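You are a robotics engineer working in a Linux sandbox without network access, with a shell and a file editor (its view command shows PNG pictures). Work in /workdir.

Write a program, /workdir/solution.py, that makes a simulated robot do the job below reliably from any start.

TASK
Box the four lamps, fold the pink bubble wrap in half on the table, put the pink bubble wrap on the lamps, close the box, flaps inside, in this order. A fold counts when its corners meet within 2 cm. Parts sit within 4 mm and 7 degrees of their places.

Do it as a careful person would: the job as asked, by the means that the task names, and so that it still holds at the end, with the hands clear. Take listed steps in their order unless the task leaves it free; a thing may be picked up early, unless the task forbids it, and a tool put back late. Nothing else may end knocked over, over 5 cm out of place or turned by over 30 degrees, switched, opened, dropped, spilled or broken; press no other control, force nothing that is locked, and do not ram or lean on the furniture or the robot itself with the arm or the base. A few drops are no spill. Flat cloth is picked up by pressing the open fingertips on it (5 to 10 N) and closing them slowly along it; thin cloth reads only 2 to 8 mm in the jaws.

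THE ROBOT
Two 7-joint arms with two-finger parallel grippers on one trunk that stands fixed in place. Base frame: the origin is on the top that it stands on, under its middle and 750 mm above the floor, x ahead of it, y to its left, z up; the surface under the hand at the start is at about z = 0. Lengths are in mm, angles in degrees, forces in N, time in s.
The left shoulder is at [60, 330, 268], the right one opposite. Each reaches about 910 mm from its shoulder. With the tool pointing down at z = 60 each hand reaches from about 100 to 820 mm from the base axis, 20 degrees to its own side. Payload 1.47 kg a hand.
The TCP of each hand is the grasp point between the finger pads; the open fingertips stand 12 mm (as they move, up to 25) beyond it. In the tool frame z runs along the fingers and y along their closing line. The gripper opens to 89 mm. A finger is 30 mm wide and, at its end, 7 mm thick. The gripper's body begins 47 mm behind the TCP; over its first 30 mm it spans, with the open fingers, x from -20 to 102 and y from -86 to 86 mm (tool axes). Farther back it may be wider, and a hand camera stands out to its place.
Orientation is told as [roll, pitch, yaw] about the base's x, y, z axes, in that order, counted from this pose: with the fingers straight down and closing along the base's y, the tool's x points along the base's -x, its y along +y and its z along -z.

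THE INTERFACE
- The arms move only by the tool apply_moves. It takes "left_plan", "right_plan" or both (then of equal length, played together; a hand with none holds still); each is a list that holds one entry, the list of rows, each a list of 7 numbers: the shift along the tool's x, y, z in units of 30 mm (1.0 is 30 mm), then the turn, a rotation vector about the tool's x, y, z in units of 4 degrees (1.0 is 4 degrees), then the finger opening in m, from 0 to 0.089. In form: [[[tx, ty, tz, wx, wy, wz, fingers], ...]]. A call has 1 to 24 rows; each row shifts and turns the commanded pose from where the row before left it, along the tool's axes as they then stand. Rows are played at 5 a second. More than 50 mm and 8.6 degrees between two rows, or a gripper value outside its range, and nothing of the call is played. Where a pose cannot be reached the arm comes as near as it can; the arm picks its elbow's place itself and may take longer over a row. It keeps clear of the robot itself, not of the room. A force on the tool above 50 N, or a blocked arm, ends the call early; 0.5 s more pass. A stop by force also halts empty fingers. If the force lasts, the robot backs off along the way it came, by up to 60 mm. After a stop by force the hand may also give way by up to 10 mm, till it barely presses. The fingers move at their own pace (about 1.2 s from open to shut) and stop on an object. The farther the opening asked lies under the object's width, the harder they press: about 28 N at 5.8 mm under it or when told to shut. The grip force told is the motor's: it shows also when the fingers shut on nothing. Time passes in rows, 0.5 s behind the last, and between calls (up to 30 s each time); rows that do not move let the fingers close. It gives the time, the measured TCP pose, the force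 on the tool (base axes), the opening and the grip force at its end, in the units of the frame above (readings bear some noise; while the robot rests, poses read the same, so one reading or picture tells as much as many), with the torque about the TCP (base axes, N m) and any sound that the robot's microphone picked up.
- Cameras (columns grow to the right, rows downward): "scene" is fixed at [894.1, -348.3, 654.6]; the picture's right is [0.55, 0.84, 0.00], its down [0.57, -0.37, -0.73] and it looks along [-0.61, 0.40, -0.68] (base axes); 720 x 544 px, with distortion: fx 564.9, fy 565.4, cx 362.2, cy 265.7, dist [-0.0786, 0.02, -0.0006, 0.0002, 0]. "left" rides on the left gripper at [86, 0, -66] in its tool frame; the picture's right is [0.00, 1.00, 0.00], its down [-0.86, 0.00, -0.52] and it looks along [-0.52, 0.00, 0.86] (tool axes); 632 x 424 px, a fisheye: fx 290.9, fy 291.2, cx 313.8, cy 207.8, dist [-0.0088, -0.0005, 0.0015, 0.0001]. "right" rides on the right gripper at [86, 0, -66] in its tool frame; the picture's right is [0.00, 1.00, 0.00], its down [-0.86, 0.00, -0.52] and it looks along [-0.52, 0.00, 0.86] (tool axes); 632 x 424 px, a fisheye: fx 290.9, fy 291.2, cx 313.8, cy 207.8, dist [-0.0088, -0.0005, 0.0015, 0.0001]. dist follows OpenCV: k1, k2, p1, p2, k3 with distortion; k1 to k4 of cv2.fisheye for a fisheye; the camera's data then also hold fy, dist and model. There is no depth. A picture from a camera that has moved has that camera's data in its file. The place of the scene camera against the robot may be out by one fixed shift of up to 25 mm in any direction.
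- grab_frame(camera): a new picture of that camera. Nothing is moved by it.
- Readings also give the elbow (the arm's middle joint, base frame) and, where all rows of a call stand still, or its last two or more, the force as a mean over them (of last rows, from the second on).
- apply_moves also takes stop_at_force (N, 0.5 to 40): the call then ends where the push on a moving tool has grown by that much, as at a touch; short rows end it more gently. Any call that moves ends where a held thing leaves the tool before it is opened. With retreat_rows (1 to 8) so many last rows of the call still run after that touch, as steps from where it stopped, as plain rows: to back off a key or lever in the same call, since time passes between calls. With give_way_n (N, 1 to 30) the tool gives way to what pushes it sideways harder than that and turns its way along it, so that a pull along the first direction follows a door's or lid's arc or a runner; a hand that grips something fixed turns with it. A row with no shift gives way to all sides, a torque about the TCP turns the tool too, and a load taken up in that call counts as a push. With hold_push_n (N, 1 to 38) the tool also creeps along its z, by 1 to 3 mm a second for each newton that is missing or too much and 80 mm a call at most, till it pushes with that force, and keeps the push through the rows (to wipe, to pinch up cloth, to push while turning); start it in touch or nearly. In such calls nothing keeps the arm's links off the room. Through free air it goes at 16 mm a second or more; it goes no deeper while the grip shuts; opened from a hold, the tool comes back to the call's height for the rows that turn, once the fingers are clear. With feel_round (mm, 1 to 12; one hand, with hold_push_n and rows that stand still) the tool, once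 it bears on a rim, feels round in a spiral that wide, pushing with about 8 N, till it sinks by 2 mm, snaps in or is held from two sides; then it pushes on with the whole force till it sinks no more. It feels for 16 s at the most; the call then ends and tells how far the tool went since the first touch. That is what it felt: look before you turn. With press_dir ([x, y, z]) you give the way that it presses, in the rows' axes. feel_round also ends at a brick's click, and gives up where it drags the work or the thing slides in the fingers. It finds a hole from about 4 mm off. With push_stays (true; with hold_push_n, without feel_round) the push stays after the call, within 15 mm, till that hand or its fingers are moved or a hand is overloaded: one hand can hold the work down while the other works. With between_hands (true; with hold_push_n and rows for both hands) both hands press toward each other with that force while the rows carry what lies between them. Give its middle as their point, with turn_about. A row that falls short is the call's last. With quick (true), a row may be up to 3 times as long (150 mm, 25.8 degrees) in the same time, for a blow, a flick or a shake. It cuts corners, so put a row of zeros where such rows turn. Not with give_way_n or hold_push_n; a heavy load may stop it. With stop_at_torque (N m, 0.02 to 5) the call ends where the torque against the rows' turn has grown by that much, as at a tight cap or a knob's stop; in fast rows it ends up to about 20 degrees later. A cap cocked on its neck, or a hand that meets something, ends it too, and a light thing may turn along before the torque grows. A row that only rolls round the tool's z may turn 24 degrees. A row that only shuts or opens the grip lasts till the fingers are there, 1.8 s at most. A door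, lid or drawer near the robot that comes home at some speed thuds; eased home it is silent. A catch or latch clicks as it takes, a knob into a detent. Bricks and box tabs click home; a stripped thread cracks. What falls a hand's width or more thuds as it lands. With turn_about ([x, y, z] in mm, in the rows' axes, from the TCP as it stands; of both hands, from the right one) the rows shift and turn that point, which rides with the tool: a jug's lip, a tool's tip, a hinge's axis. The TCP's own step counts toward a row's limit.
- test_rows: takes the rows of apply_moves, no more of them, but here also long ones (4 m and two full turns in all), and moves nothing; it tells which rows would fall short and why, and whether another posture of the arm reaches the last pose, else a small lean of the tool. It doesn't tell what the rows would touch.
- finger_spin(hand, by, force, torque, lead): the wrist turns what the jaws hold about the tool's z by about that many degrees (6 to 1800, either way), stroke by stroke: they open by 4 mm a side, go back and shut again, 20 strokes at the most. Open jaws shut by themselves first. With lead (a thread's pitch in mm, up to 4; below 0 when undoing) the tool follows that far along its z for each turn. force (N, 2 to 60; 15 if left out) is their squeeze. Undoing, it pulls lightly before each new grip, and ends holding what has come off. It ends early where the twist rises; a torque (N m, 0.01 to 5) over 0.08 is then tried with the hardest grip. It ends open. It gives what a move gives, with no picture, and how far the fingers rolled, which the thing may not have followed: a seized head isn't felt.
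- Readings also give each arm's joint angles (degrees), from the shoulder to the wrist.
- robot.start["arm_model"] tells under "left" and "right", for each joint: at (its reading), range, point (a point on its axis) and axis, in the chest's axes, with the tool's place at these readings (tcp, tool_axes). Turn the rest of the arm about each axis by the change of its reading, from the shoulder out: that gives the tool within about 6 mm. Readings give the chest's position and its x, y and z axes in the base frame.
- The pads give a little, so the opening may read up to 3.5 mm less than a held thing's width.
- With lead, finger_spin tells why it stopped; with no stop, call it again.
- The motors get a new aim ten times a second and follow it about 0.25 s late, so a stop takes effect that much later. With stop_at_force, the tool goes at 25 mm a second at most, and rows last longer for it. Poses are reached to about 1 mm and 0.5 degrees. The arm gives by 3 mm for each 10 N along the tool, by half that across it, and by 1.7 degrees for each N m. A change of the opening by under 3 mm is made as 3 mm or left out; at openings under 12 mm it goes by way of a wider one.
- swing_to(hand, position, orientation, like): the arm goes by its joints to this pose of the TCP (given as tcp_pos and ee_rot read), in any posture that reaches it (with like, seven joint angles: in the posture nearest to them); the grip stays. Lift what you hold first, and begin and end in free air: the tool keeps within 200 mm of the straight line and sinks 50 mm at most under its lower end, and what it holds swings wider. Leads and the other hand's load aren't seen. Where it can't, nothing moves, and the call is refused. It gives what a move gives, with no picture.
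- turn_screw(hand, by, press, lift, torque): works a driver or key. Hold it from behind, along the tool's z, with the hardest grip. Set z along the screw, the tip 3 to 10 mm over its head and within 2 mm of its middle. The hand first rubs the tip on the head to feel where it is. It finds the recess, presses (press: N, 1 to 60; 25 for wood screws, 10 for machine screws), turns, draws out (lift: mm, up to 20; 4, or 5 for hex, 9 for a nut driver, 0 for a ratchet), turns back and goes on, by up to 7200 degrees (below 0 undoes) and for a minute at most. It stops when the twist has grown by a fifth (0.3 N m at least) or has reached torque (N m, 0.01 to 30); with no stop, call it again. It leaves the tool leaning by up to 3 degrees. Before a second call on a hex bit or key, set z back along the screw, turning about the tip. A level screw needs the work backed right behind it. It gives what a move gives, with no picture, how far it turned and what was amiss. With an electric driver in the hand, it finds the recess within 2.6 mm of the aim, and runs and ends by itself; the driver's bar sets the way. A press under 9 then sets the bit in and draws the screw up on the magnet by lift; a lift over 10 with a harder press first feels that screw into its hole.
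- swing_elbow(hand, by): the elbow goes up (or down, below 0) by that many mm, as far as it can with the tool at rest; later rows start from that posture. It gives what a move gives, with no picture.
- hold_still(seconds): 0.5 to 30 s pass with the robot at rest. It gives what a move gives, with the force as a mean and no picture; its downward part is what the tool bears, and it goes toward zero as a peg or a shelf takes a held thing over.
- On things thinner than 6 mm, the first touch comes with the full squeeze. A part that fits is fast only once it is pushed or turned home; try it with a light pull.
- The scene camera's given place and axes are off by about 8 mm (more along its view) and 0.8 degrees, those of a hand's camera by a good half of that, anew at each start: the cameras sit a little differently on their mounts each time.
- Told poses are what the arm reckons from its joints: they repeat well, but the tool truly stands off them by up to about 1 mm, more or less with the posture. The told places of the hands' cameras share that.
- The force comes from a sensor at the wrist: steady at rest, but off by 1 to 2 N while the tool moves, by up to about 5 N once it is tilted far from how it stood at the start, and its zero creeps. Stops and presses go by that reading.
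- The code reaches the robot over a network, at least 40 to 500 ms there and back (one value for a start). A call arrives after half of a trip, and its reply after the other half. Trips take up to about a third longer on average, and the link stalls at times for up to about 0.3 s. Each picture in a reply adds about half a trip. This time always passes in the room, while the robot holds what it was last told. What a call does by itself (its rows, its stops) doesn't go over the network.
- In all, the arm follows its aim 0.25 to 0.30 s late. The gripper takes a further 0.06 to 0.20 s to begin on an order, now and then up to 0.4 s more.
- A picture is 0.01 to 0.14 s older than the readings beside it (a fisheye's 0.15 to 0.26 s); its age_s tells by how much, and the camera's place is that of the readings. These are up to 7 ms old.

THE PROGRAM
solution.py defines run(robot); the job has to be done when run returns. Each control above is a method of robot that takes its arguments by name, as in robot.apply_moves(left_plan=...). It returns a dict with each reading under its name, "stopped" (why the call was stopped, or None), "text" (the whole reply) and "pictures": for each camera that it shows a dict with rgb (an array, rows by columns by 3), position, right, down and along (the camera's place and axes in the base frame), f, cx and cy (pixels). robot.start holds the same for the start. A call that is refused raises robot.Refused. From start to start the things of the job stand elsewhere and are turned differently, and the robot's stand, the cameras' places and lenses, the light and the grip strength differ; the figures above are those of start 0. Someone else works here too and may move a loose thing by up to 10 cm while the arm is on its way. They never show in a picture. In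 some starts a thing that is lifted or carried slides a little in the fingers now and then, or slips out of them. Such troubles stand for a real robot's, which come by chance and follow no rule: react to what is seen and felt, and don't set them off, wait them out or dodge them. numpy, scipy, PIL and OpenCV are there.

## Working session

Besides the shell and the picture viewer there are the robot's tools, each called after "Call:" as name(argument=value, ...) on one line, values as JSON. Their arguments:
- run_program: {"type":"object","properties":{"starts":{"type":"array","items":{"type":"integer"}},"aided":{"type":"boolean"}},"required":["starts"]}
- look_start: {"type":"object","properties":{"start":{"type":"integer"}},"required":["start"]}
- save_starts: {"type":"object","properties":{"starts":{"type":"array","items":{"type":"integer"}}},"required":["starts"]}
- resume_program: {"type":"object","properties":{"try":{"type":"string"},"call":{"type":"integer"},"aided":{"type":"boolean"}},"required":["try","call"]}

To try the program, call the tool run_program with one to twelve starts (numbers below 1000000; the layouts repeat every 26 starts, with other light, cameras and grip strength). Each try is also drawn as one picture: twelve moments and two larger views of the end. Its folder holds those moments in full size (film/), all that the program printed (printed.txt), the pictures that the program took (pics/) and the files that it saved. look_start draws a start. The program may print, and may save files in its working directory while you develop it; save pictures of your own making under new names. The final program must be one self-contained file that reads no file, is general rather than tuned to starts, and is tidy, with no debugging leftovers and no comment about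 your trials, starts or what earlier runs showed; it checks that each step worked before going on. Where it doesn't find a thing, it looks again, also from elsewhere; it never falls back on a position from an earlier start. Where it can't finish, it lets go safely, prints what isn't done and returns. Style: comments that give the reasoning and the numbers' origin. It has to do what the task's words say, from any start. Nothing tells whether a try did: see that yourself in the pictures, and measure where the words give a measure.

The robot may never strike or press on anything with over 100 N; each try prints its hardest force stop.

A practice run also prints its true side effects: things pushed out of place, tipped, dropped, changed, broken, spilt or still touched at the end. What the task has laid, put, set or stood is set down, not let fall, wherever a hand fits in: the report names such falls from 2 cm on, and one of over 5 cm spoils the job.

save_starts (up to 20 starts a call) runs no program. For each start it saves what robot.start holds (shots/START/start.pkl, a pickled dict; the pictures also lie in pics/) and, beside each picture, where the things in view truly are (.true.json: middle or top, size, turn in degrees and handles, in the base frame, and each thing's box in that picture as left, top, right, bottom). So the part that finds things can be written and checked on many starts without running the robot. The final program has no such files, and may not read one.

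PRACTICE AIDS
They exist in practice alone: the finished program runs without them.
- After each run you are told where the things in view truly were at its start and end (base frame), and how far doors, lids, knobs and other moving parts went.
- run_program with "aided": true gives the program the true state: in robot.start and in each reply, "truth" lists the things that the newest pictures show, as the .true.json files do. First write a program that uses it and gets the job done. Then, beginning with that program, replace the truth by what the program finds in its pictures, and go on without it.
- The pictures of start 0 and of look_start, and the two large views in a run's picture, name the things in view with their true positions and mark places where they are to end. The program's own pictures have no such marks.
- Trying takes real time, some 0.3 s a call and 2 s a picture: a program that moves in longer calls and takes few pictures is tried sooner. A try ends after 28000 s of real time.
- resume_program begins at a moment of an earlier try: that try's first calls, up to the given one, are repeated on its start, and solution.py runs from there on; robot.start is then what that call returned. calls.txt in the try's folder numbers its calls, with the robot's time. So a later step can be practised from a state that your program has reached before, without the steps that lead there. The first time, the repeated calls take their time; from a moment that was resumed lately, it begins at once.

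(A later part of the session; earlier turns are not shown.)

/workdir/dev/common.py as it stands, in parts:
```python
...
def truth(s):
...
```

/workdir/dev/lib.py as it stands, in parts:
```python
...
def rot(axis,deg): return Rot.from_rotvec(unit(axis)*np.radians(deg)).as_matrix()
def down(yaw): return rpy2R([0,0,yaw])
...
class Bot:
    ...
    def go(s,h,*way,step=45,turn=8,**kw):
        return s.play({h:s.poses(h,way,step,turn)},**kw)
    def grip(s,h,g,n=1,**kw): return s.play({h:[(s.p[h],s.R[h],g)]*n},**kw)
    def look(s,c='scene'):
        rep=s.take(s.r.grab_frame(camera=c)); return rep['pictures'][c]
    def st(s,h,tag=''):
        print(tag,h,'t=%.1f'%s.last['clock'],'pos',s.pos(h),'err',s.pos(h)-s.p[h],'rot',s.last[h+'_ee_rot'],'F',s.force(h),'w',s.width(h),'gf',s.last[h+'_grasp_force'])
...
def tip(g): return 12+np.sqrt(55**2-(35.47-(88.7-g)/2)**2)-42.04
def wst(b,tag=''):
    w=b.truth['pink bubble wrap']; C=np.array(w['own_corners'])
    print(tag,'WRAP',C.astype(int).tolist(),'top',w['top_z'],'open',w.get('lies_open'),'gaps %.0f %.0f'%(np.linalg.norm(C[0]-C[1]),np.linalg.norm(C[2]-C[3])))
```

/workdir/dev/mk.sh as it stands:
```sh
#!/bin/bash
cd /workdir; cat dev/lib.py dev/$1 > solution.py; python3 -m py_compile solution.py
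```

Call:
run_program(starts=[9], aided=true)

```text
start 9: the program ran to its end; ended at 43 s after 28 calls; force stops 0; side effects: none; picture: runs/006_start9/film.png
truly, at the start (base frame, mm): mailer box middle [296.0, -216.0, 30.0], turned -95.0 degrees; long wrapped lamp middle [280.0, 202.0, 21.0], turned -91.0 degrees; short wrapped lamp middle [310.0, 130.0, 21.0], turned -88.0 degrees; long wrapped lamp middle [307.0, 63.0, 21.0], turned -88.0 degrees; long wrapped lamp middle [345.0, -4.0, 21.0], turned -88.0 degrees; pink bubble wrap middle [540.0, 65.0, 2.0], its own corners [[458.0, 220.0, 2.0], [457.0, -90.0, 3.0], [622.0, -90.0, 2.0], [623.0, 220.0, 2.0]], 100% lying open; table top [350.0, 0.0, 0.0], turned -90.0 degrees; lamps top [296.0, -216.0, 45.0], turned -95.0 degrees; mailer box lid middle [475.0, -233.0, 60.0], turned to 180.9 degrees (shut 0.0, open 180.0); mailer box left flap middle [311.0, -80.0, 58.0], turned to 180.1 degrees (shut 0.0, open 180.0); mailer box tuck flap middle [568.0, -241.0, 74.0], turned to 68.0 degrees (shut 90.0, open 0.0); mailer box right flap middle [286.0, -349.0, 76.0], turned to 152.1 degrees (shut 0.0, open 180.0); white weighing tray middle [295.0, 308.0, 13.0], turned -90.0 degrees; green pass sticker middle [350.0, 408.0, 1.0], turned -70.0 degrees; green pass sticker middle [300.0, 405.0, 1.0], turned -80.0 degrees; sticker sheet middle [300.0, 405.0, 0.0], turned -86.0 degrees
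truly, at the end (base frame, mm): mailer box middle [296.0, -216.0, 30.0], turned -95.0 degrees; long wrapped lamp middle [280.0, 202.0, 21.0], turned -91.0 degrees; short wrapped lamp middle [310.0, 130.0, 21.0], turned -88.0 degrees; long wrapped lamp middle [307.0, 63.0, 21.0], turned -88.0 degrees; long wrapped lamp middle [345.0, -4.0, 21.0], turned -88.0 degrees; pink bubble wrap middle [541.0, 140.0, 16.0], its own corners [[449.0, 71.0, 2.0], [473.0, 66.0, 7.0], [637.0, 85.0, 6.0], [614.0, 63.0, 2.0]], 49% lying open; table top [350.0, 0.0, 0.0], turned -90.0 degrees; lamps top [296.0, -216.0, 45.0], turned -95.0 degrees; mailer box right flap middle [286.0, -349.0, 76.0], turned to 152.1 degrees (shut 0.0, open 180.0); marker pen middle [460.0, 420.0, 9.0], turned -70.0 degrees; packing card middle [580.0, 470.0, 1.0], turned -2.0 degrees; mailer box lid middle [475.0, -233.0, 60.0], turned to 180.9 degrees (shut 0.0, open 180.0); green pass sticker middle [350.0, 408.0, 1.0], turned -70.0 degrees; white weighing tray middle [295.0, 308.0, 13.0], turned -90.0 degrees; rubber stamp middle [710.0, 480.0, 39.0], turned -80.0 degrees; mailer box left flap middle [311.0, -80.0, 58.0], turned to 180.1 degrees (shut 0.0, open 180.0)
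truly, parts that move: mailer box lid turns from 0 (shut) to 180 (open) degrees: 180.9 at the start, 180.9 to 180.9 on the way, 180.9 at the end; mailer box left flap turns from 0 (shut) to 180 (open) degrees: 180.1 at the start, 180.1 to 180.1 on the way, 180.1 at the end; mailer box tuck flap turns from 90 (shut) to 0 (open) degrees: 68 at the start, 68 to 68 on the way, 68 at the end; mailer box right flap turns from 0 (shut) to 180 (open) degrees: 152.1 at the start, 152.1 to 152.1 on the way, 152.1 at the end
   stopped: stopped in row 6 (left hand): the force on the tool changed by as much as was asked; the c
wrap touch left t=6.6 pos [540.3  64.9  29. ] err [0. 0. 0.] rot [0.2, 0.0, 0.1] F [ 0.4 -0.1  1.4] w 40.0 gf 0.2
pinch left t=11.5 pos [541.2  64.9  28.9] err [0. 0. 0.] rot [-0.3, -0.4, 0.1] F [0.6 0.5 6.7] w 5.6 gf 14.7
 WRAP [[465, 208, 2], [459, -74, 3], [624, -76, 2], [630, 200, 2]] top 26.0 open 0.94 gaps 282 276
lift left t=14.1 pos [540.3  64.7 124.3] err [-0.9 -0.2 -4.6] rot [0.0, 0.2, 0.1] F [-0.3  0.2  0. ] w 5.6 gf 14.6
 WRAP [[457, 163, 2], [473, -46, 3], [637, -31, 9], [621, 166, 4]] top 110.0 open 0.68 gaps 210 198
lift left t=16.4 pos [541.1  63.7 214.5] err [-0.1 -1.2 -4.4] rot [0.0, 0.2, 0.0] F [0.3 0.2 0.2] w 5.6 gf 14.2
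 WRAP [[462, 102, 55], [476, -5, 59], [639, 10, 71], [625, 119, 65]] top 200.0 open 0.34 gaps 108 110
 WRAP [[454, 28, 27], [463, -28, 46], [627, -10, 43], [612, 50, 20]] top 172.0 open 0.27 gaps 60 66
(30, 120) WRAP [[455, 27, 3], [465, 7, 3], [629, 20, 2], [620, 33, 2]] top 122.0 open 0.32 gaps 22 16
(80, 70) WRAP [[455, 41, 2], [466, 12, 3], [631, 23, 2], [620, 46, 2]] top 72.0 open 0.46 gaps 31 25
(120, 35) WRAP [[453, 61, 2], [466, 40, 4], [630, 50, 6], [618, 58, 2]] top 44.0 open 0.5 gaps 25 15
(145, 12) WRAP [[450, 77, 2], [467, 63, 13], [630, 74, 17], [614, 70, 2]] top 34.0 open 0.5 gaps 25 22
 left t=29.5 pos [538.4 226.4  26.2] err [-1.6 -0.6 -2.8] rot [-44.8, 0.5, 0.0] F [1.6 0.6 3.9] w 5.2 gf 13.8
 WRAP [[449, 71, 2], [473, 66, 7], [637, 85, 6], [614, 63, 2]] top 47.0 open 0.49 gaps 25 32
 WRAP [[449, 71, 2], [473, 66, 7], [637, 85, 6], [614, 63, 2]] top 47.0 open 0.49 gaps 25 32
 WRAP [[449, 71, 2], [473, 66, 7], [637, 85, 6], [614, 63, 2]] top 47.0 open 0.49 gaps 25 32
```

```bash
cd /workdir; python3 dev/mont.py last 1 99 all 4 480
```

```text
/workdir/runs/006_start9 13
```

View /workdir/dev/a.png

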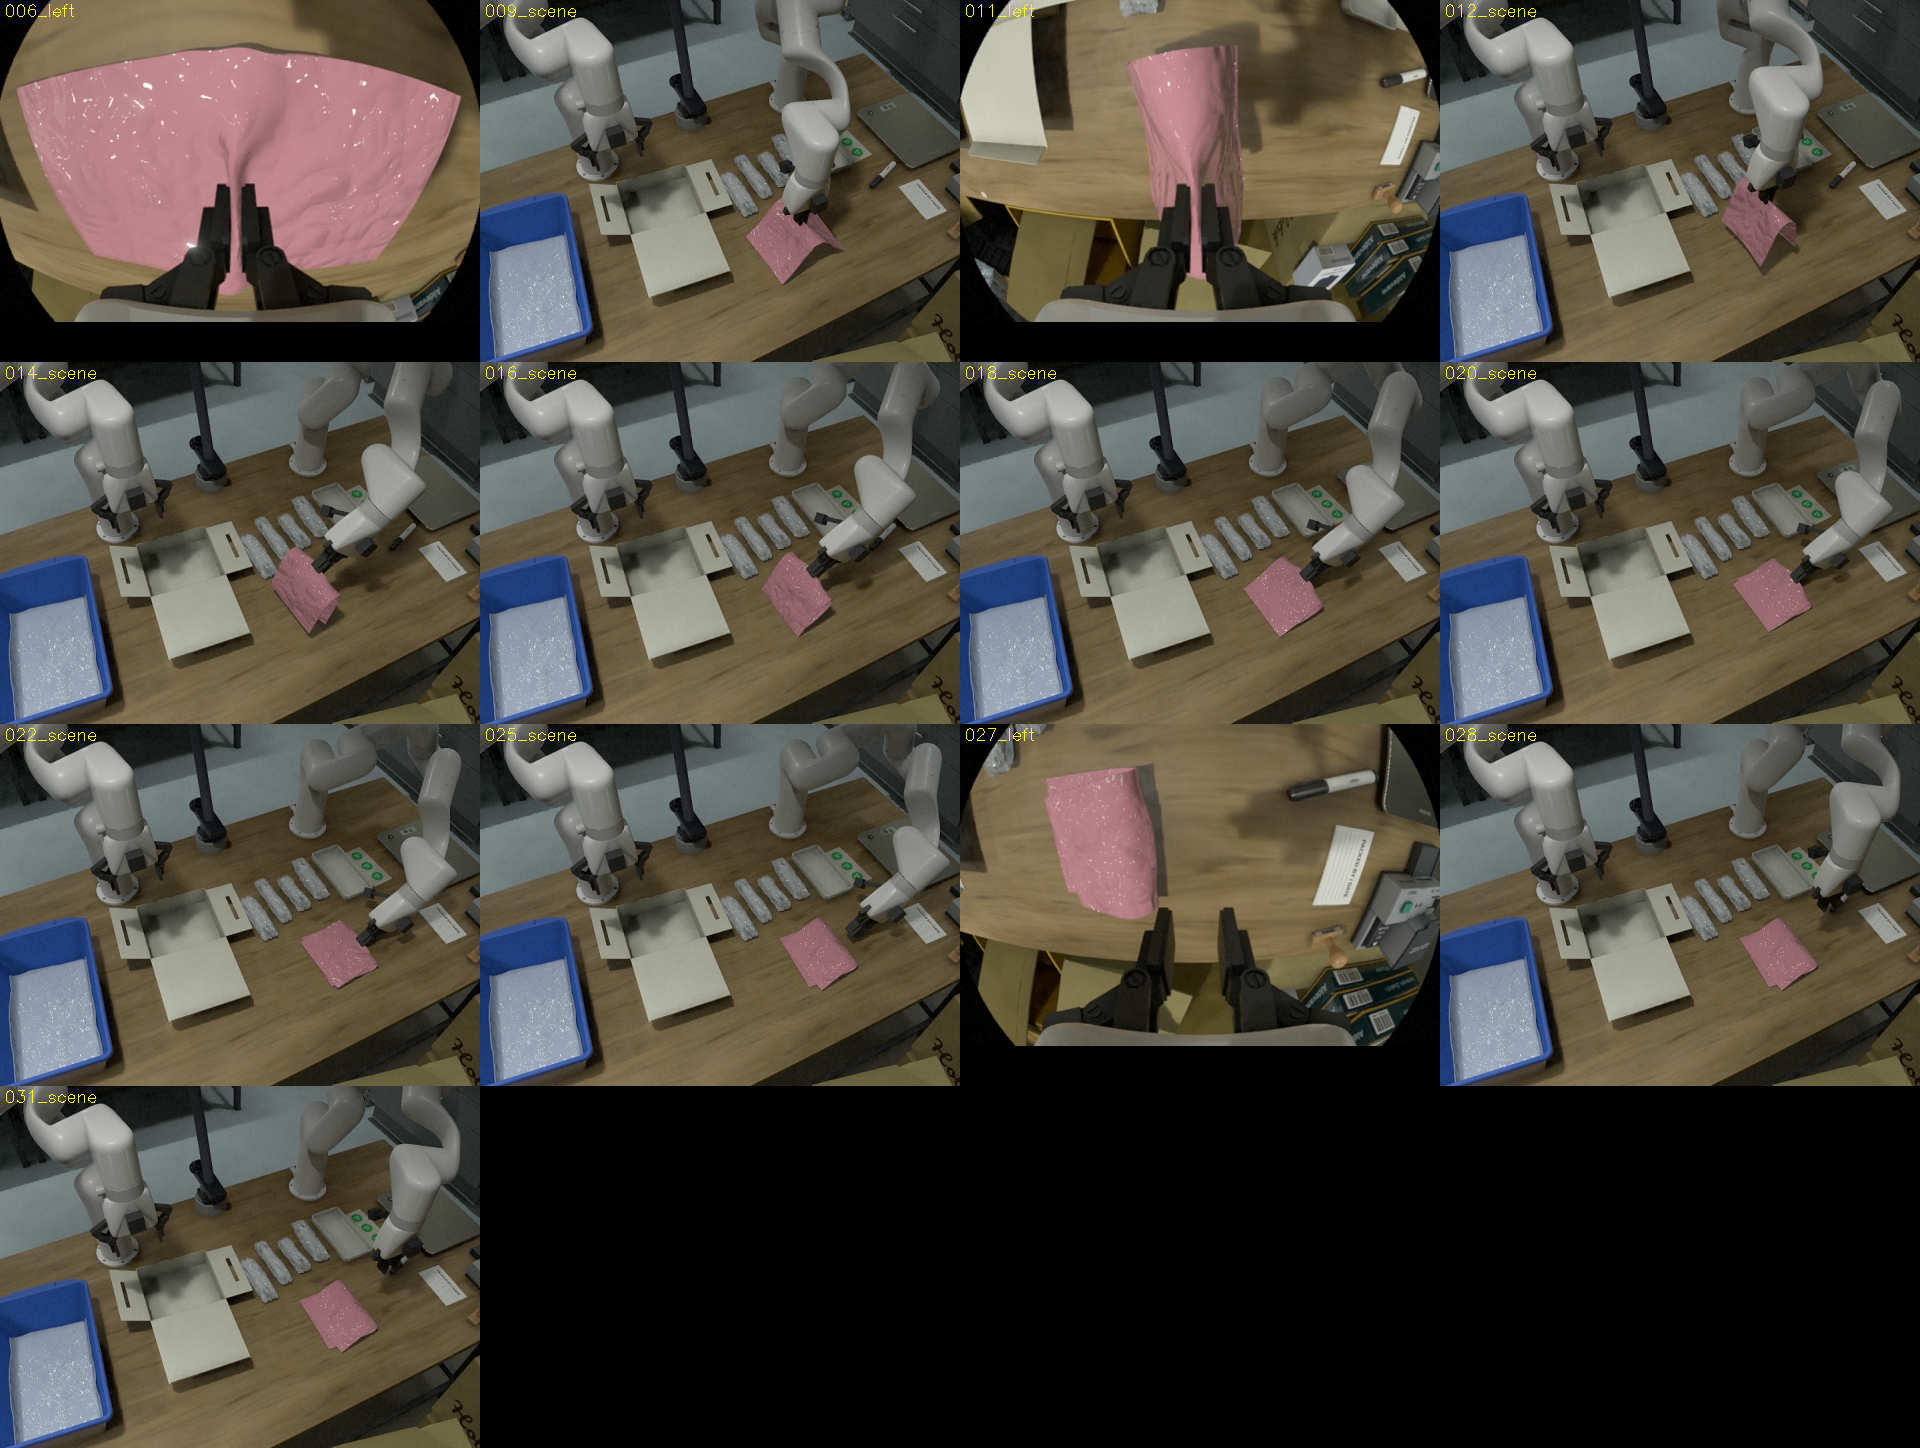

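```bash
cd /workdir; cat > dev/e4.py <<'E'
def run(robot):
    b=Bot(robot); h='left'
    b.look(); wst(b)
    # crease: closed tips pressed on the fold
    for x in (540,485,595):
        y=195
        b.go(h,([x,y,100],down(0),0),([x,y,70],))
        b.go(h,([x,y,20],),step=5,stop_at_force=15); b.st(h,'press')
        b.look(); wst(b,'pressed')
        b.go(h,([x,y,100],),step=15); b.look(); wst(b,'after')
    W=np.array(b.truth['pink bubble wrap']['own_corners'])
    p=W.mean(0)+[0,60,0]; g=50
    b.go(h,([p[0],p[1],100],down(0),g),([p[0],p[1],tip(g)+20],),step=15)
    b.go(h,([p[0],p[1],tip(g)-5],),step=2,stop_at_force=4); b.st(h,'wrap touch')
    rep=b.go(h,(None,None,g,2),(None,None,0,14),(None,None,0,3),hold_push_n=7); b.st(h,'pinch')
    b.look(h); wst(b)
    b.go(h,(b.p[h]+Z*100,),step=15); b.st(h,'lift'); b.look(); b.look(h); wst(b)
    b.go(h,(b.p[h]-Z*95,),step=15); b.grip(h,50); b.go(h,(b.p[h]+Z*100,),step=15); b.look(); b.look(h); wst(b)
E
dev/mk.sh e4.py
```

```text
(no output)
```

Call:
resume_program(try="runs/006_start9", call=25, aided=true)

```text
start 9: the program ran to its end; ended at 80 s after 28 calls; force stops 0; side effects: none; picture: runs/007_start9/film.png
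truly, at the start (base frame, mm): mailer box middle [296.0, -216.0, 30.0], turned -95.0 degrees; long wrapped lamp middle [280.0, 202.0, 21.0], turned -91.0 degrees; short wrapped lamp middle [310.0, 130.0, 21.0], turned -88.0 degrees; long wrapped lamp middle [307.0, 63.0, 21.0], turned -88.0 degrees; long wrapped lamp middle [345.0, -4.0, 21.0], turned -88.0 degrees; pink bubble wrap middle [540.0, 65.0, 2.0], its own corners [[458.0, 220.0, 2.0], [457.0, -90.0, 3.0], [622.0, -90.0, 2.0], [623.0, 220.0, 2.0]], 100% lying open; table top [350.0, 0.0, 0.0], turned -90.0 degrees; lamps top [296.0, -216.0, 45.0], turned -95.0 degrees; mailer box lid middle [475.0, -233.0, 60.0], turned to 180.9 degrees (shut 0.0, open 180.0); mailer box left flap middle [311.0, -80.0, 58.0], turned to 180.1 degrees (shut 0.0, open 180.0); mailer box tuck flap middle [568.0, -241.0, 74.0], turned to 68.0 degrees (shut 90.0, open 0.0); mailer box right flap middle [286.0, -349.0, 76.0], turned to 152.1 degrees (shut 0.0, open 180.0); white weighing tray middle [295.0, 308.0, 13.0], turned -90.0 degrees; green pass sticker middle [350.0, 408.0, 1.0], turned -70.0 degrees; green pass sticker middle [300.0, 405.0, 1.0], turned -80.0 degrees; sticker sheet middle [300.0, 405.0, 0.0], turned -86.0 degrees
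truly, at the end (base frame, mm): mailer box middle [296.0, -216.0, 30.0], turned -95.0 degrees; long wrapped lamp middle [280.0, 202.0, 21.0], turned -91.0 degrees; short wrapped lamp middle [310.0, 130.0, 21.0], turned -88.0 degrees; long wrapped lamp middle [307.0, 63.0, 21.0], turned -88.0 degrees; long wrapped lamp middle [345.0, -4.0, 21.0], turned -88.0 degrees; pink bubble wrap middle [542.0, 154.0, 13.0], its own corners [[458.0, 86.0, 2.0], [487.0, 74.0, 2.0], [645.0, 119.0, 6.0], [619.0, 88.0, 2.0]], 46% lying open; table top [350.0, 0.0, 0.0], turned -90.0 degrees; lamps top [296.0, -216.0, 45.0], turned -95.0 degrees; mailer box right flap middle [286.0, -349.0, 76.0], turned to 152.1 degrees (shut 0.0, open 180.0); mailer box lid middle [475.0, -233.0, 60.0], turned to 180.9 degrees (shut 0.0, open 180.0); marker pen middle [460.0, 420.0, 9.0], turned -70.0 degrees; mailer box left flap middle [311.0, -80.0, 58.0], turned to 180.1 degrees (shut 0.0, open 180.0); white weighing tray middle [295.0, 308.0, 13.0], turned -90.0 degrees; mailer box tuck flap middle [568.0, -241.0, 74.0], turned to 68.0 degrees (shut 90.0, open 0.0); packing card middle [580.0, 470.0, 1.0], turned -2.0 degrees; green pass sticker middle [350.0, 408.0, 1.0], turned -70.0 degrees
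truly, parts that move: mailer box lid turns from 0 (shut) to 180 (open) degrees: 180.9 at the start, 180.9 to 180.9 on the way, 180.9 at the end; mailer box left flap turns from 0 (shut) to 180 (open) degrees: 180.1 at the start, 180.1 to 180.1 on the way, 180.1 at the end; mailer box tuck flap turns from 90 (shut) to 0 (open) degrees: 68 at the start, 68 to 68 on the way, 68 at the end; mailer box right flap turns from 0 (shut) to 180 (open) degrees: 152.1 at the start, 152.1 to 152.1 on the way, 152.1 at the end
 WRAP [[449, 71, 2], [473, 66, 7], [637, 85, 6], [614, 63, 2]] top 47.0 open 0.49 gaps 25 32
   stopped: stopped in row 10 (left hand): the force on the tool changed by as much as was asked; the 
press left t=41.1 pos [542.  194.1  32.4] err [0. 0. 0.] rot [-0.1, -0.2, -0.2] F [ 0.3 -0.4  4.6] w 0.0 gf 15.1
pressed WRAP [[453, 71, 2], [479, 57, 11], [642, 80, 11], [618, 65, 2]] top 35.0 open 0.52 gaps 31 30
after WRAP [[450, 75, 2], [480, 66, 7], [643, 93, 6], [615, 68, 2]] top 48.0 open 0.51 gaps 32 38
   stopped: stopped in row 10 (left hand): the force on the tool changed by as much as was asked; the 
press left t=48.5 pos [484.9 194.9  32.4] err [0. 0. 0.] rot [-0.2, -0.5, 0.3] F [ 0.8 -0.3  4.8] w 0.0 gf 15.3
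pressed WRAP [[455, 74, 2], [481, 61, 7], [643, 89, 20], [619, 69, 2]] top 49.0 open 0.51 gaps 29 36
after WRAP [[454, 74, 2], [482, 66, 6], [644, 95, 9], [619, 71, 2]] top 43.0 open 0.51 gaps 29 35
   stopped: stopped in row 10 (left hand): the force on the tool changed by as much as was asked; the 
press left t=55.6 pos [595.5 195.4  32.4] err [0. 0. 0.] rot [0.1, 0.4, 0.2] F [-0.6  0.1  3.8] w 0.0 gf 15.1
pressed WRAP [[455, 75, 2], [478, 67, 9], [642, 88, 6], [620, 72, 2]] top 39.0 open 0.52 gaps 25 27
after WRAP [[455, 75, 2], [484, 66, 5], [646, 101, 7], [620, 75, 2]] top 37.0 open 0.52 gaps 31 37
   stopped: stopped in row 8 (left hand): the force on the tool changed by as much as was asked; the c
wrap touch left t=62.9 pos [549.4 139.2  31.7] err [0. 0. 0.] rot [0.1, 0.2, -0.3] F [0.1 0.3 2.4] w 50.0 gf 0.3
pinch left t=70.3 pos [550.  139.1  33.2] err [0. 0. 0.] rot [0.1, -0.1, 0.0] F [0.2 0.2 7.6] w 10.8 gf 15.5
 WRAP [[464, 74, 3], [502, 72, 7], [644, 103, 5], [615, 82, 2]] top 35.0 open 0.44 gaps 38 36
lift left t=72.8 pos [548.9 140.  130.2] err [-1.1  0.9 -3. ] rot [0.2, 0.0, 0.0] F [0.2 0.1 0.1] w 10.8 gf 14.6
 WRAP [[464, 81, 72], [494, 86, 71], [645, 115, 95], [611, 92, 66]] top 121.0 open 0.36 gaps 30 50
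 WRAP [[458, 86, 2], [487, 74, 2], [645, 119, 6], [619, 88, 2]] top 35.0 open 0.46 gaps 31 41
```

```bash
cd /workdir; python3 dev/mont.py last -12 0 all 4 480
```

```text
/workdir/runs/007_start9 12
```

View /workdir/dev/a.png

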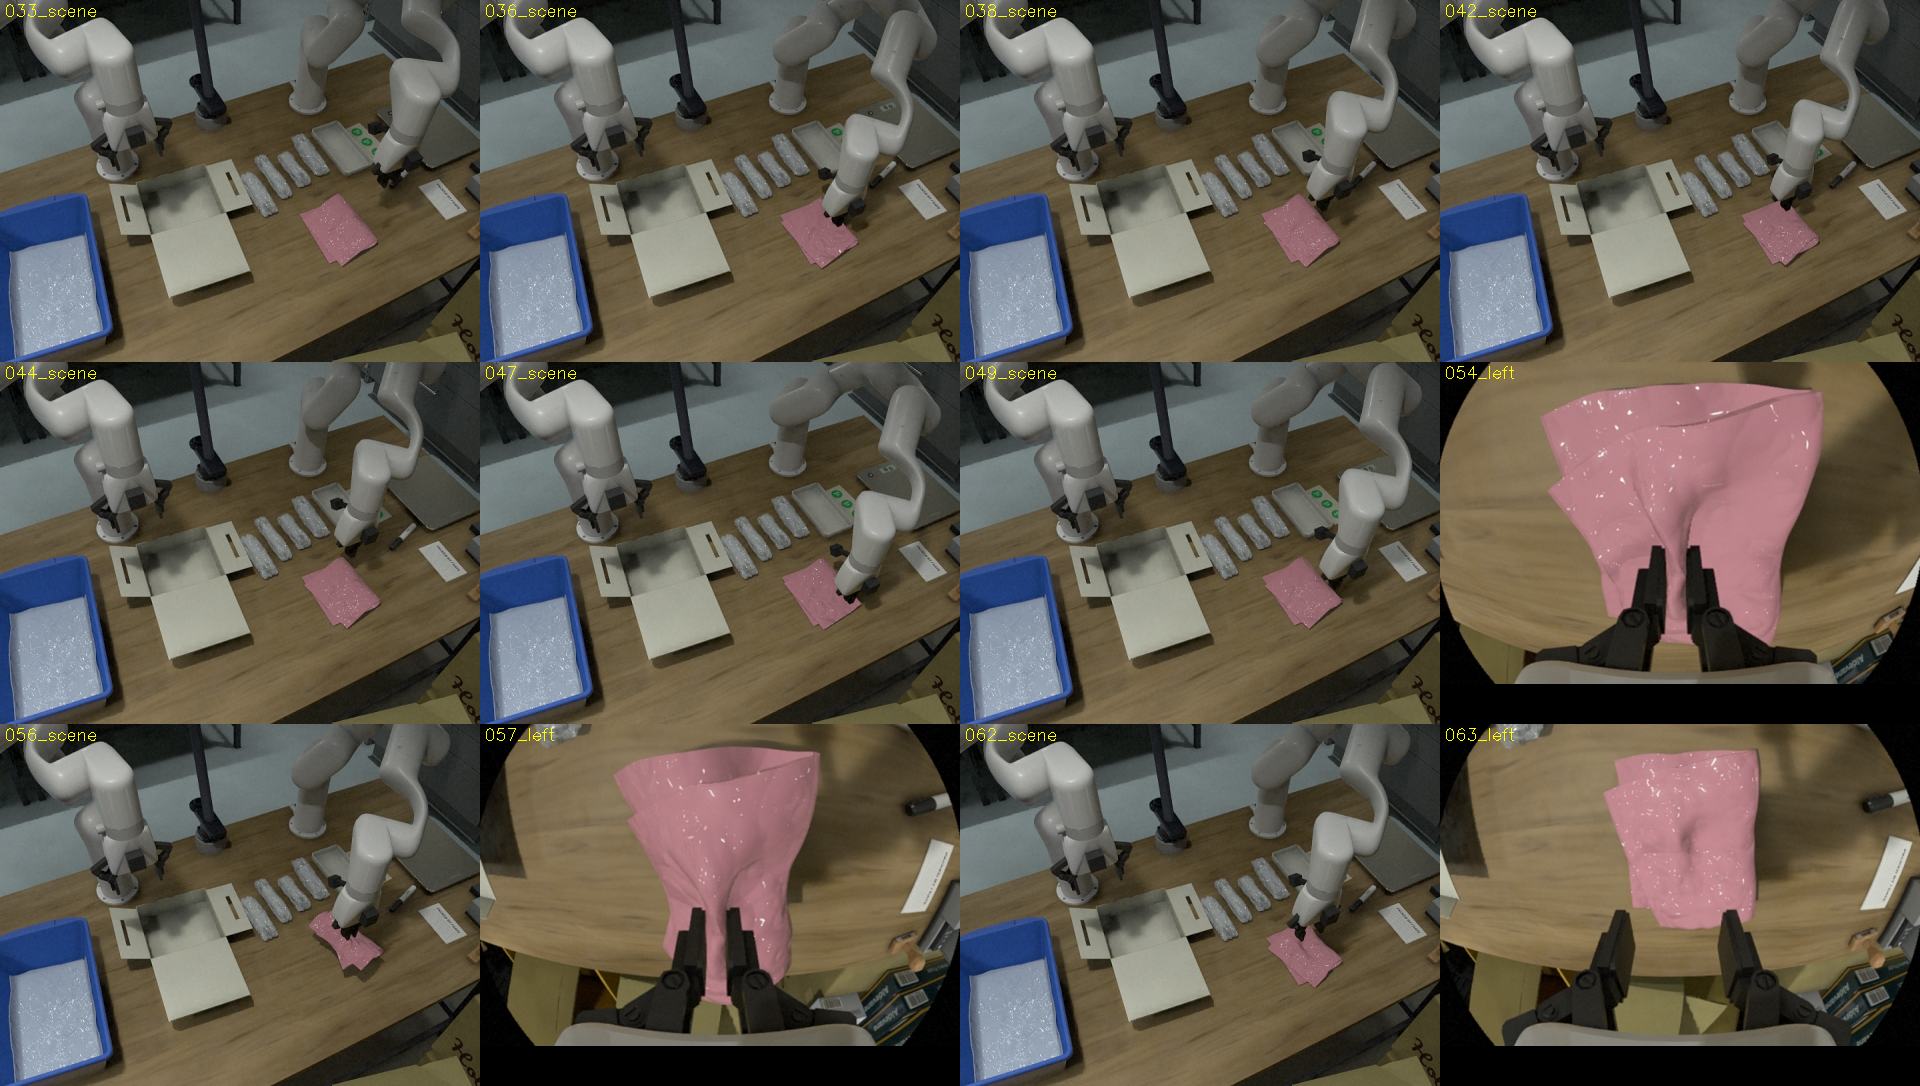

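```bash
cd /workdir; cat > dev/e5.py <<'E'
def run(robot):
    b=Bot(robot); h='left'
    b.look(); wst(b)
    g=70
    b.go(h,([555,105,100],down(90),g),([555,105,tip(g)+20],),step=25)
    b.go(h,([555,105,tip(g)-5],),step=2,stop_at_force=2); b.st(h,'touch'); b.look(); wst(b)
    b.go(h,(b.p[h]+[-10,0,0],),step=2); b.st(h,'drag'); b.look(); wst(b)
    b.go(h,(b.p[h]+[-8,0,0],down(81)),step=2,turn=2); b.st(h,'drag'); b.look(); wst(b)
    b.go(h,(b.p[h]+Z*100,),step=15); b.look(); wst(b)
    b.go(h,([555,115,tip(g)+20],down(90)),step=25)
    b.go(h,([555,115,tip(g)-5],),step=2,stop_at_force=2); b.st(h,'touch'); b.look(); wst(b)
    b.go(h,(b.p[h]+Z*2,)); b.st(h,'touch');
    b.go(h,(b.p[h]+[0,20,0],),step=2); b.st(h,'drag'); b.look(); wst(b)
    b.go(h,(b.p[h]+[0,-30,0],),step=2); b.st(h,'drag'); b.look(); wst(b)
    b.go(h,(b.p[h]+Z*100,),step=15); b.look(); wst(b)
E
dev/mk.sh e5.py
```

```text
(no output)
```

Call:
resume_program(try="runs/006_start9", call=25, aided=true)

```text
start 9: the program ran to its end; ended at 66 s after 20 calls; force stops 0; side effects: none; picture: runs/008_start9/film.png
truly, at the start (base frame, mm): mailer box middle [296.0, -216.0, 30.0], turned -95.0 degrees; long wrapped lamp middle [280.0, 202.0, 21.0], turned -91.0 degrees; short wrapped lamp middle [310.0, 130.0, 21.0], turned -88.0 degrees; long wrapped lamp middle [307.0, 63.0, 21.0], turned -88.0 degrees; long wrapped lamp middle [345.0, -4.0, 21.0], turned -88.0 degrees; pink bubble wrap middle [540.0, 65.0, 2.0], its own corners [[458.0, 220.0, 2.0], [457.0, -90.0, 3.0], [622.0, -90.0, 2.0], [623.0, 220.0, 2.0]], 100% lying open; table top [350.0, 0.0, 0.0], turned -90.0 degrees; lamps top [296.0, -216.0, 45.0], turned -95.0 degrees; mailer box lid middle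 [475.0, -233.0, 60.0], turned to 180.9 degrees (shut 0.0, open 180.0); mailer box left flap middle [311.0, -80.0, 58.0], turned to 180.1 degrees (shut 0.0, open 180.0); mailer box tuck flap middle [568.0, -241.0, 74.0], turned to 68.0 degrees (shut 90.0, open 0.0); mailer box right flap middle [286.0, -349.0, 76.0], turned to 152.1 degrees (shut 0.0, open 180.0); white weighing tray middle [295.0, 308.0, 13.0], turned -90.0 degrees; green pass sticker middle [350.0, 408.0, 1.0], turned -70.0 degrees; green pass sticker middle [300.0, 405.0, 1.0], turned -80.0 degrees; sticker sheet middle [300.0, 405.0, 0.0], turned -86.0 degrees
truly, at the end (base frame, mm): mailer box middle [296.0, -216.0, 30.0], turned -95.0 degrees; long wrapped lamp middle [280.0, 202.0, 21.0], turned -91.0 degrees; short wrapped lamp middle [310.0, 130.0, 21.0], turned -88.0 degrees; long wrapped lamp middle [307.0, 63.0, 21.0], turned -88.0 degrees; long wrapped lamp middle [345.0, -4.0, 21.0], turned -88.0 degrees; pink bubble wrap middle [532.0, 153.0, 16.0], its own corners [[426.0, 102.0, 2.0], [461.0, 83.0, 6.0], [626.0, 89.0, 6.0], [587.0, 66.0, 2.0]], 51% lying open; table top [350.0, 0.0, 0.0], turned -90.0 degrees; lamps top [296.0, -216.0, 45.0], turned -95.0 degrees; mailer box right flap middle [286.0, -349.0, 76.0], turned to 152.1 degrees (shut 0.0, open 180.0); mailer box lid middle [475.0, -233.0, 60.0], turned to 180.9 degrees (shut 0.0, open 180.0); mailer box left flap middle [311.0, -80.0, 58.0], turned to 180.1 degrees (shut 0.0, open 180.0); mailer box tuck flap middle [568.0, -241.0, 74.0], turned to 68.0 degrees (shut 90.0, open 0.0); marker pen middle [460.0, 420.0, 9.0], turned -70.0 degrees; white weighing tray middle [295.0, 308.0, 13.0], turned -90.0 degrees; blue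 bin middle [399.0, -582.0, 65.0], turned -96.0 degrees; green pass sticker middle [350.0, 408.0, 1.0], turned -70.0 degrees
truly, parts that move: mailer box lid turns from 0 (shut) to 180 (open) degrees: 180.9 at the start, 180.9 to 180.9 on the way, 180.9 at the end; mailer box left flap turns from 0 (shut) to 180 (open) degrees: 180.1 at the start, 180.1 to 180.1 on the way, 180.1 at the end; mailer box tuck flap turns from 90 (shut) to 0 (open) degrees: 68 at the start, 68 to 68 on the way, 68 at the end; mailer box right flap turns from 0 (shut) to 180 (open) degrees: 152.1 at the start, 152.1 to 152.1 on the way, 152.1 at the end
 WRAP [[449, 71, 2], [473, 66, 7], [637, 85, 6], [614, 63, 2]] top 47.0 open 0.49 gaps 25 32
   stopped: stopped in row 9 (left hand): the force on the tool changed by as much as was asked; the c
touch left t=43.7 pos [556.6 104.3  27.9] err [0. 0. 0.] rot [0.0, 0.3, 90.0] F [-0.3 -0.1  1.3] w 70.4 gf 0.1
 WRAP [[450, 71, 2], [475, 61, 7], [639, 80, 7], [614, 63, 2]] top 40.0 open 0.51 gaps 27 31
drag left t=45.7 pos [546.1 104.7  28. ] err [-0.5  0.4  0.1] rot [0.0, 0.3, 90.0] F [0.3 0.1 0.9] w 70.4 gf 0.4
 WRAP [[439, 71, 2], [465, 61, 7], [628, 80, 6], [604, 63, 2]] top 41.0 open 0.51 gaps 28 30
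drag left t=47.8 pos [537.9 104.2  27.6] err [-0.7 -0.1 -0.3] rot [-0.2, -0.1, 80.9] F [0.4 0.4 1.9] w 70.4 gf 0.7
 WRAP [[427, 88, 2], [451, 74, 7], [616, 68, 7], [589, 54, 2]] top 40.0 open 0.51 gaps 28 31
 WRAP [[427, 88, 2], [454, 75, 8], [619, 73, 7], [588, 54, 2]] top 47.0 open 0.51 gaps 31 37
   stopped: stopped in row 8 (left hand): the force on the tool changed by as much as was asked; the c
touch left t=54.6 pos [554.4 115.3  27.8] err [0. 0. 0.] rot [-0.2, 0.1, 90.3] F [0.2 0.1 1.4] w 70.4 gf 0.4
 WRAP [[428, 88, 2], [458, 72, 7], [623, 74, 7], [589, 54, 2]] top 39.0 open 0.52 gaps 34 40
touch left t=55.9 pos [554.  115.2  29.1] err [-0.4 -0.1 -0.7] rot [-0.2, 0.1, 90.3] F [ 0.3 -0.2  0.5] w 70.0 gf 0.0
drag left t=58.6 pos [554.3 135.3  29.7] err [-0.1  0.  -0.1] rot [-0.2, 0.1, 90.3] F [0.3 0.2 0.4] w 70.0 gf 0.0
 WRAP [[427, 105, 2], [458, 92, 7], [623, 94, 5], [588, 70, 2]] top 39.0 open 0.53 gaps 34 43
drag left t=62.7 pos [553.7 105.2  28.9] err [-0.7 -0.1 -0.9] rot [-0.2, 0.0, 90.2] F [0.3 0.  0.2] w 70.0 gf 0.1
 WRAP [[426, 102, 2], [458, 66, 6], [622, 70, 5], [587, 66, 2]] top 46.0 open 0.51 gaps 48 35
 WRAP [[426, 102, 2], [461, 83, 6], [626, 89, 6], [587, 66, 2]] top 46.0 open 0.51 gaps 40 45
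```

```bash
cd /workdir; cat > dev/e6.py <<'E'
def run(robot):
    b=Bot(robot); h='left'
    hold=robot.start['pictures']['scene']['position'][0]<900
    W=np.array(b.truth['pink bubble wrap']['own_corners'])
    m=W.mean(0); g=40
    p=m+[0,126,0]
    b.go('right',([330,-300,300],down(0)))
    b.go(h,([p[0],p[1],130],down(0),g),([p[0],p[1],tip(g)+10],))
    b.go(h,([p[0],p[1],tip(g)-5],),step=2,stop_at_force=4)
    rep=b.go(h,(None,None,g,2),(None,None,0,12),(None,None,0,3),hold_push_n=7); b.st(h,'pinch')
    b.look(h); wst(b)
    if hold:
        W=np.array(b.truth['pink bubble wrap']['own_corners']); e=(W[1]+W[2])/2
        R=rot([1,0,0],10)@down(0); q=np.array([e[0],e[1]+18,0])-R[:,2]*24
        b.go('right',(q+Z*200,R,0),(q+Z*14,)); b.go('right',(q-Z*3,),step=2,stop_at_force=4); b.st('right')
        path=[(112,60,0),(70,110,0),(20,120,5),(-10,110,15),None,(-45,100,45),(-80,65,55),(-105,25,55)]
    else:
        path=[(120,80,0),(90,150,25),(40,165,50),(-20,130,55),(-70,80,55),(-105,25,55)]
    for w in path:
        if w is None:
            b.go('right',(b.p['right']+[0,-20,60],),([330,-300,300],down(0))); b.look(); wst(b,'unheld'); continue
        y,z,t=w
        R=rot([1,0,0],t)@down(0)
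        if z==25:
            W=np.array(b.truth['pink bubble wrap']['own_corners']); e=(W[1]+W[2])/2
            y=e[1]+42-m[1]; m[0]=e[0]
        b.go(h,(np.array([m[0],m[1]+y,z])-R[:,2]*24,R),step=12,turn=5); b.look(); wst(b,w)
    b.look(h); b.st(h)
    b.grip(h,30); b.look(h); wst(b,'open'); b.go(h,(b.p[h]-R[:,2]*50,),step=8); b.look(); wst(b)
    b.go(h,(b.p[h]+Z*120+[0,80,0],down(0))); b.look(h); wst(b)
E
dev/mk.sh e6.py
```

```text
(no output)
```

Call:
run_program(starts=[9,35], aided=true)

```text
start 9: the program ran to its end; ended at 32 s after 24 calls; force stops 0; side effects: none; picture: runs/009_start9/film.png
truly, at the start (base frame, mm): mailer box middle [296.0, -216.0, 30.0], turned -95.0 degrees; long wrapped lamp middle [280.0, 202.0, 21.0], turned -91.0 degrees; short wrapped lamp middle [310.0, 130.0, 21.0], turned -88.0 degrees; long wrapped lamp middle [307.0, 63.0, 21.0], turned -88.0 degrees; long wrapped lamp middle [345.0, -4.0, 21.0], turned -88.0 degrees; pink bubble wrap middle [540.0, 65.0, 2.0], its own corners [[458.0, 220.0, 2.0], [457.0, -90.0, 3.0], [622.0, -90.0, 2.0], [623.0, 220.0, 2.0]], 100% lying open; table top [350.0, 0.0, 0.0], turned -90.0 degrees; lamps top [296.0, -216.0, 45.0], turned -95.0 degrees; mailer box lid middle [475.0, -233.0, 60.0], turned to 180.9 degrees (shut 0.0, open 180.0); mailer box left flap middle [311.0, -80.0, 58.0], turned to 180.1 degrees (shut 0.0, open 180.0); mailer box tuck flap middle [568.0, -241.0, 74.0], turned to 68.0 degrees (shut 90.0, open 0.0); mailer box right flap middle [286.0, -349.0, 76.0], turned to 152.1 degrees (shut 0.0, open 180.0); white weighing tray middle [295.0, 308.0, 13.0], turned -90.0 degrees; green pass sticker middle [350.0, 408.0, 1.0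], turned -70.0 degrees; green pass sticker middle [300.0, 405.0, 1.0], turned -80.0 degrees; sticker sheet middle [300.0, 405.0, 0.0], turned -86.0 degrees
truly, at the end (base frame, mm): mailer box middle [296.0, -216.0, 30.0], turned -95.0 degrees; long wrapped lamp middle [280.0, 202.0, 21.0], turned -91.0 degrees; short wrapped lamp middle [310.0, 130.0, 21.0], turned -88.0 degrees; long wrapped lamp middle [307.0, 63.0, 21.0], turned -88.0 degrees; long wrapped lamp middle [345.0, -4.0, 21.0], turned -88.0 degrees; pink bubble wrap middle [558.0, -20.0, 3.0], its own corners [[442.0, 99.0, 20.0], [520.0, -190.0, 3.0], [679.0, -145.0, 2.0], [596.0, 141.0, 2.0]], 100% lying open; table top [350.0, 0.0, 0.0], turned -90.0 degrees; lamps top [296.0, -216.0, 45.0], turned -95.0 degrees; mailer box right flap middle [286.0, -349.0, 76.0], turned to 152.1 degrees (shut 0.0, open 180.0); mailer box lid middle [475.0, -233.0, 60.0], turned to 180.9 degrees (shut 0.0, open 180.0); mailer box left flap middle [311.0, -80.0, 58.0], turned to 180.1 degrees (shut 0.0, open 180.0); mailer box tuck flap middle [568.0, -241.0, 74.0], turned to 68.0 degrees (shut 90.0, open 0.0); blue bin middle [399.0, -582.0, 65.0], turned -96.0 degrees; large bubble wrap sheet middle [411.0, -584.0, 24.0], its own corners [[285.0, -473.0, 43.0], [255.0, -664.0, 37.0], [549.0, -694.0, 39.0], [559.0, -502.0, 39.0]], 89% lying open; white weighing tray middle [295.0, 308.0, 13.0], turned -90.0 degrees; small bubble wrap sheet middle [407.0, -582.0, 10.0], its own corners [[272.0, -481.0, 10.0], [254.0, -652.0, 10.0], [542.0, -683.0, 10.0], [560.0, -512.0, 10.0]], 100% lying open
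truly, parts that move: mailer box lid turns from 0 (shut) to 180 (open) degrees: 180.9 at the start, 180.9 to 180.9 on the way, 180.9 at the end; mailer box left flap turns from 0 (shut) to 180 (open) degrees: 180.1 at the start, 180.1 to 180.1 on the way, 180.1 at the end; mailer box tuck flap turns from 90 (shut) to 0 (open) degrees: 68 at the start, 68 to 68 on the way, 68 at the end; mailer box right flap turns from 0 (shut) to 180 (open) degrees: 152.1 at the start, 152.1 to 152.1 on the way, 152.1 at the end
   stopped: stopped in row 6 (left hand): the force on the tool changed by as much as was asked; the c
pinch left t=13.2 pos [541.2 191.4  29. ] err [0. 0. 0.] rot [-0.1, -0.2, -0.2] F [-1.5  0.5  7.8] w 5.6 gf 14.8
 WRAP [[465, 225, 10], [459, -77, 3], [624, -78, 2], [613, 228, 2]] top 13.0 open 0.98 gaps 302 306
(120, 80, 0) WRAP [[461, 215, 76], [474, -63, 3], [638, -53, 2], [609, 225, 81]] top 85.0 open 0.9 gaps 288 290
(90, 150, 25) WRAP [[460, 178, 154], [481, -42, 3], [646, -25, 2], [608, 190, 165]] top 165.0 open 0.72 gaps 268 272
(40, 165, 50) WRAP [[460, 122, 179], [482, -42, 3], [646, -26, 2], [608, 128, 193]] top 193.0 open 0.54 gaps 242 248
(-20, 130, 55) WRAP [[461, 59, 145], [503, -132, 3], [665, -98, 2], [609, 63, 162]] top 162.0 open 0.62 gaps 242 234
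(-70, 80, 55) WRAP [[461, 47, 132], [511, -160, 3], [672, -122, 2], [609, 50, 149]] top 149.0 open 0.67 gaps 249 235
(-105, 25, 55) WRAP [[460, 47, 131], [512, -161, 3], [672, -122, 2], [609, 50, 148]] top 148.0 open 0.67 gaps 250 234
 left t=25.4 pos [539.4  12.9 126.2] err [-52.1 131.6  87.4] rot [55.1, 0.2, 0.1] F [-1.6 -1.4 -1.1] w 5.2 gf 13.9
open WRAP [[443, 99, 21], [520, -190, 3], [679, -145, 2], [596, 141, 7]] top 22.0 open 1.0 gaps 300 298
 WRAP [[442, 99, 21], [520, -190, 3], [679, -145, 2], [596, 141, 2]] top 22.0 open 1.0 gaps 300 298
 WRAP [[442, 99, 20], [520, -190, 3], [679, -145, 2], [596, 141, 2]] top 20.0 open 1.0 gaps 300 298

start 35: the program ran to its end; ended at 37 s after 30 calls; force stops 0; side effects: none; picture: runs/009_start35/film.png
truly, at the start (base frame, mm): mailer box middle [296.0, -216.0, 30.0], turned -95.0 degrees; long wrapped lamp middle [280.0, 202.0, 21.0], turned -91.0 degrees; short wrapped lamp middle [310.0, 130.0, 21.0], turned -88.0 degrees; long wrapped lamp middle [307.0, 63.0, 21.0], turned -88.0 degrees; long wrapped lamp middle [345.0, -4.0, 21.0], turned -88.0 degrees; pink bubble wrap middle [540.0, 65.0, 2.0], its own corners [[458.0, 220.0, 2.0], [457.0, -90.0, 3.0], [622.0, -90.0, 2.0], [623.0, 220.0, 2.0]], 100% lying open; table top [350.0, 0.0, 0.0], turned -90.0 degrees; lamps top [296.0, -216.0, 45.0], turned -95.0 degrees; mailer box left flap middle [311.0, -80.0, 58.0], turned to 180.1 degrees (shut 0.0, open 180.0); mailer box lid middle [475.0, -233.0, 60.0], turned to 180.9 degrees (shut 0.0, open 180.0); mailer box tuck flap middle [568.0, -241.0, 74.0], turned to 68.0 degrees (shut 90.0, open 0.0); mailer box right flap middle [286.0, -349.0, 76.0], turned to 152.1 degrees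 (shut 0.0, open 180.0); white weighing tray middle [295.0, 308.0, 13.0], turned -90.0 degrees; green pass sticker middle [350.0, 408.0, 1.0], turned -70.0 degrees; green pass sticker middle [300.0, 405.0, 1.0], turned -80.0 degrees; sticker sheet middle [300.0, 405.0, 0.0], turned -86.0 degrees
truly, at the end (base frame, mm): mailer box middle [296.0, -216.0, 30.0], turned -95.0 degrees; long wrapped lamp middle [280.0, 202.0, 21.0], turned -91.0 degrees; short wrapped lamp middle [310.0, 130.0, 21.0], turned -88.0 degrees; long wrapped lamp middle [307.0, 63.0, 21.0], turned -88.0 degrees; long wrapped lamp middle [345.0, -4.0, 21.0], turned -88.0 degrees; pink bubble wrap middle [556.0, -72.0, 3.0], its own corners [[449.0, 54.0, 18.0], [509.0, -239.0, 3.0], [670.0, -203.0, 2.0], [605.0, 83.0, 2.0]], 99% lying open; table top [350.0, 0.0, 0.0], turned -90.0 degrees; lamps top [296.0, -216.0, 45.0], turned -95.0 degrees; mailer box right flap middle [286.0, -349.0, 76.0], turned to 152.1 degrees (shut 0.0, open 180.0); mailer box lid middle [475.0, -233.0, 60.0], turned to 180.9 degrees (shut 0.0, open 180.0); mailer box left flap middle [311.0, -80.0, 58.0], turned to 180.1 degrees (shut 0.0, open 180.0); mailer box tuck flap middle [568.0, -241.0, 74.0], turned to 68.0 degrees (shut 90.0, open 0.0); blue bin middle [399.0, -582.0, 65.0], turned -96.0 degrees; white weighing tray middle [295.0, 308.0, 13.0], turned -90.0 degrees; marker pen middle [460.0, 420.0, 9.0], turned -70.0 degrees; large bubble wrap sheet middle [411.0, -584.0, 24.0], its own corners [[285.0, -473.0, 43.0], [255.0, -664.0, 37.0], [549.0, -694.0, 39.0], [559.0, -502.0, 39.0]], 89% lying open
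truly, parts that move: mailer box left flap turns from 0 (shut) to 180 (open) degrees: 180.1 at the start, 180.1 to 180.1 on the way, 180.1 at the end; mailer box lid turns from 0 (shut) to 180 (open) degrees: 180.9 at the start, 180.9 to 180.9 on the way, 180.9 at the end; mailer box tuck flap turns from 90 (shut) to 0 (open) degrees: 68 at the start, 68 to 68 on the way, 68 at the end; mailer box right flap turns from 0 (shut) to 180 (open) degrees: 152.1 at the start, 152.1 to 152.1 on the way, 152.1 at the end
   stopped: stopped in row 5 (left hand): the force on the tool changed by as much as was asked; the c
pinch left t=12.4 pos [541.1 191.2  29.6] err [0. 0. 0.] rot [0.0, -0.2, 0.0] F [-0.3  0.8  6.9] w 5.7 gf 20.9
 WRAP [[465, 225, 9], [461, -77, 3], [626, -77, 2], [614, 229, 2]] top 13.0 open 0.98 gaps 302 306
   stopped: stopped in row 8 (right hand): the force on the tool changed by as much as was asked; the 
 right t=18.6 pos [544.8 -63.5  29.6] err [0. 0. 0.] rot [10.1, 0.0, 0.1] F [-0.2  0.3  1.8] w 0.0 gf 19.8
(112, 60, 0) WRAP [[465, 210, 60], [464, -78, 3], [629, -75, 2], [614, 211, 63]] top 68.0 open 0.93 gaps 294 293
(70, 110, 0) WRAP [[464, 166, 111], [464, -78, 3], [629, -75, 2], [613, 171, 115]] top 117.0 open 0.79 gaps 267 271
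(20, 120, 5) WRAP [[465, 115, 127], [464, -78, 3], [629, -75, 2], [611, 122, 132]] top 132.0 open 0.63 gaps 229 237
(-10, 110, 15) WRAP [[464, 81, 124], [463, -78, 3], [628, -76, 2], [608, 91, 133]] top 133.0 open 0.56 gaps 200 213
unheld WRAP [[462, 78, 120], [482, -159, 3], [647, -142, 2], [610, 91, 125]] top 125.0 open 0.77 gaps 265 266
(-45, 100, 45) WRAP [[463, 36, 119], [493, -188, 3], [657, -164, 2], [611, 45, 128]] top 128.0 open 0.74 gaps 254 248
(-80, 65, 55) WRAP [[462, 24, 105], [502, -213, 3], [664, -183, 2], [610, 33, 116]] top 116.0 open 0.78 gaps 261 250
(-105, 25, 55) WRAP [[462, 24, 105], [502, -213, 3], [664, -184, 2], [610, 33, 116]] top 116.0 open 0.78 gaps 261 251
 left t=32.2 pos [539.3 -10.1 102.2] err [-43.7 165.6  63.4] rot [48.5, 0.0, -0.1] F [ 0.1 -0.3  0.3] w 5.1 gf 19.4
open WRAP [[452, 53, 25], [509, -239, 3], [670, -203, 2], [605, 83, 8]] top 25.0 open 0.98 gaps 298 293
 WRAP [[451, 53, 23], [508, -239, 3], [670, -203, 2], [605, 83, 2]] top 23.0 open 0.99 gaps 298 293
 WRAP [[449, 54, 18], [509, -239, 3], [670, -203, 2], [605, 83, 2]] top 18.0 open 0.99 gaps 299 293
```

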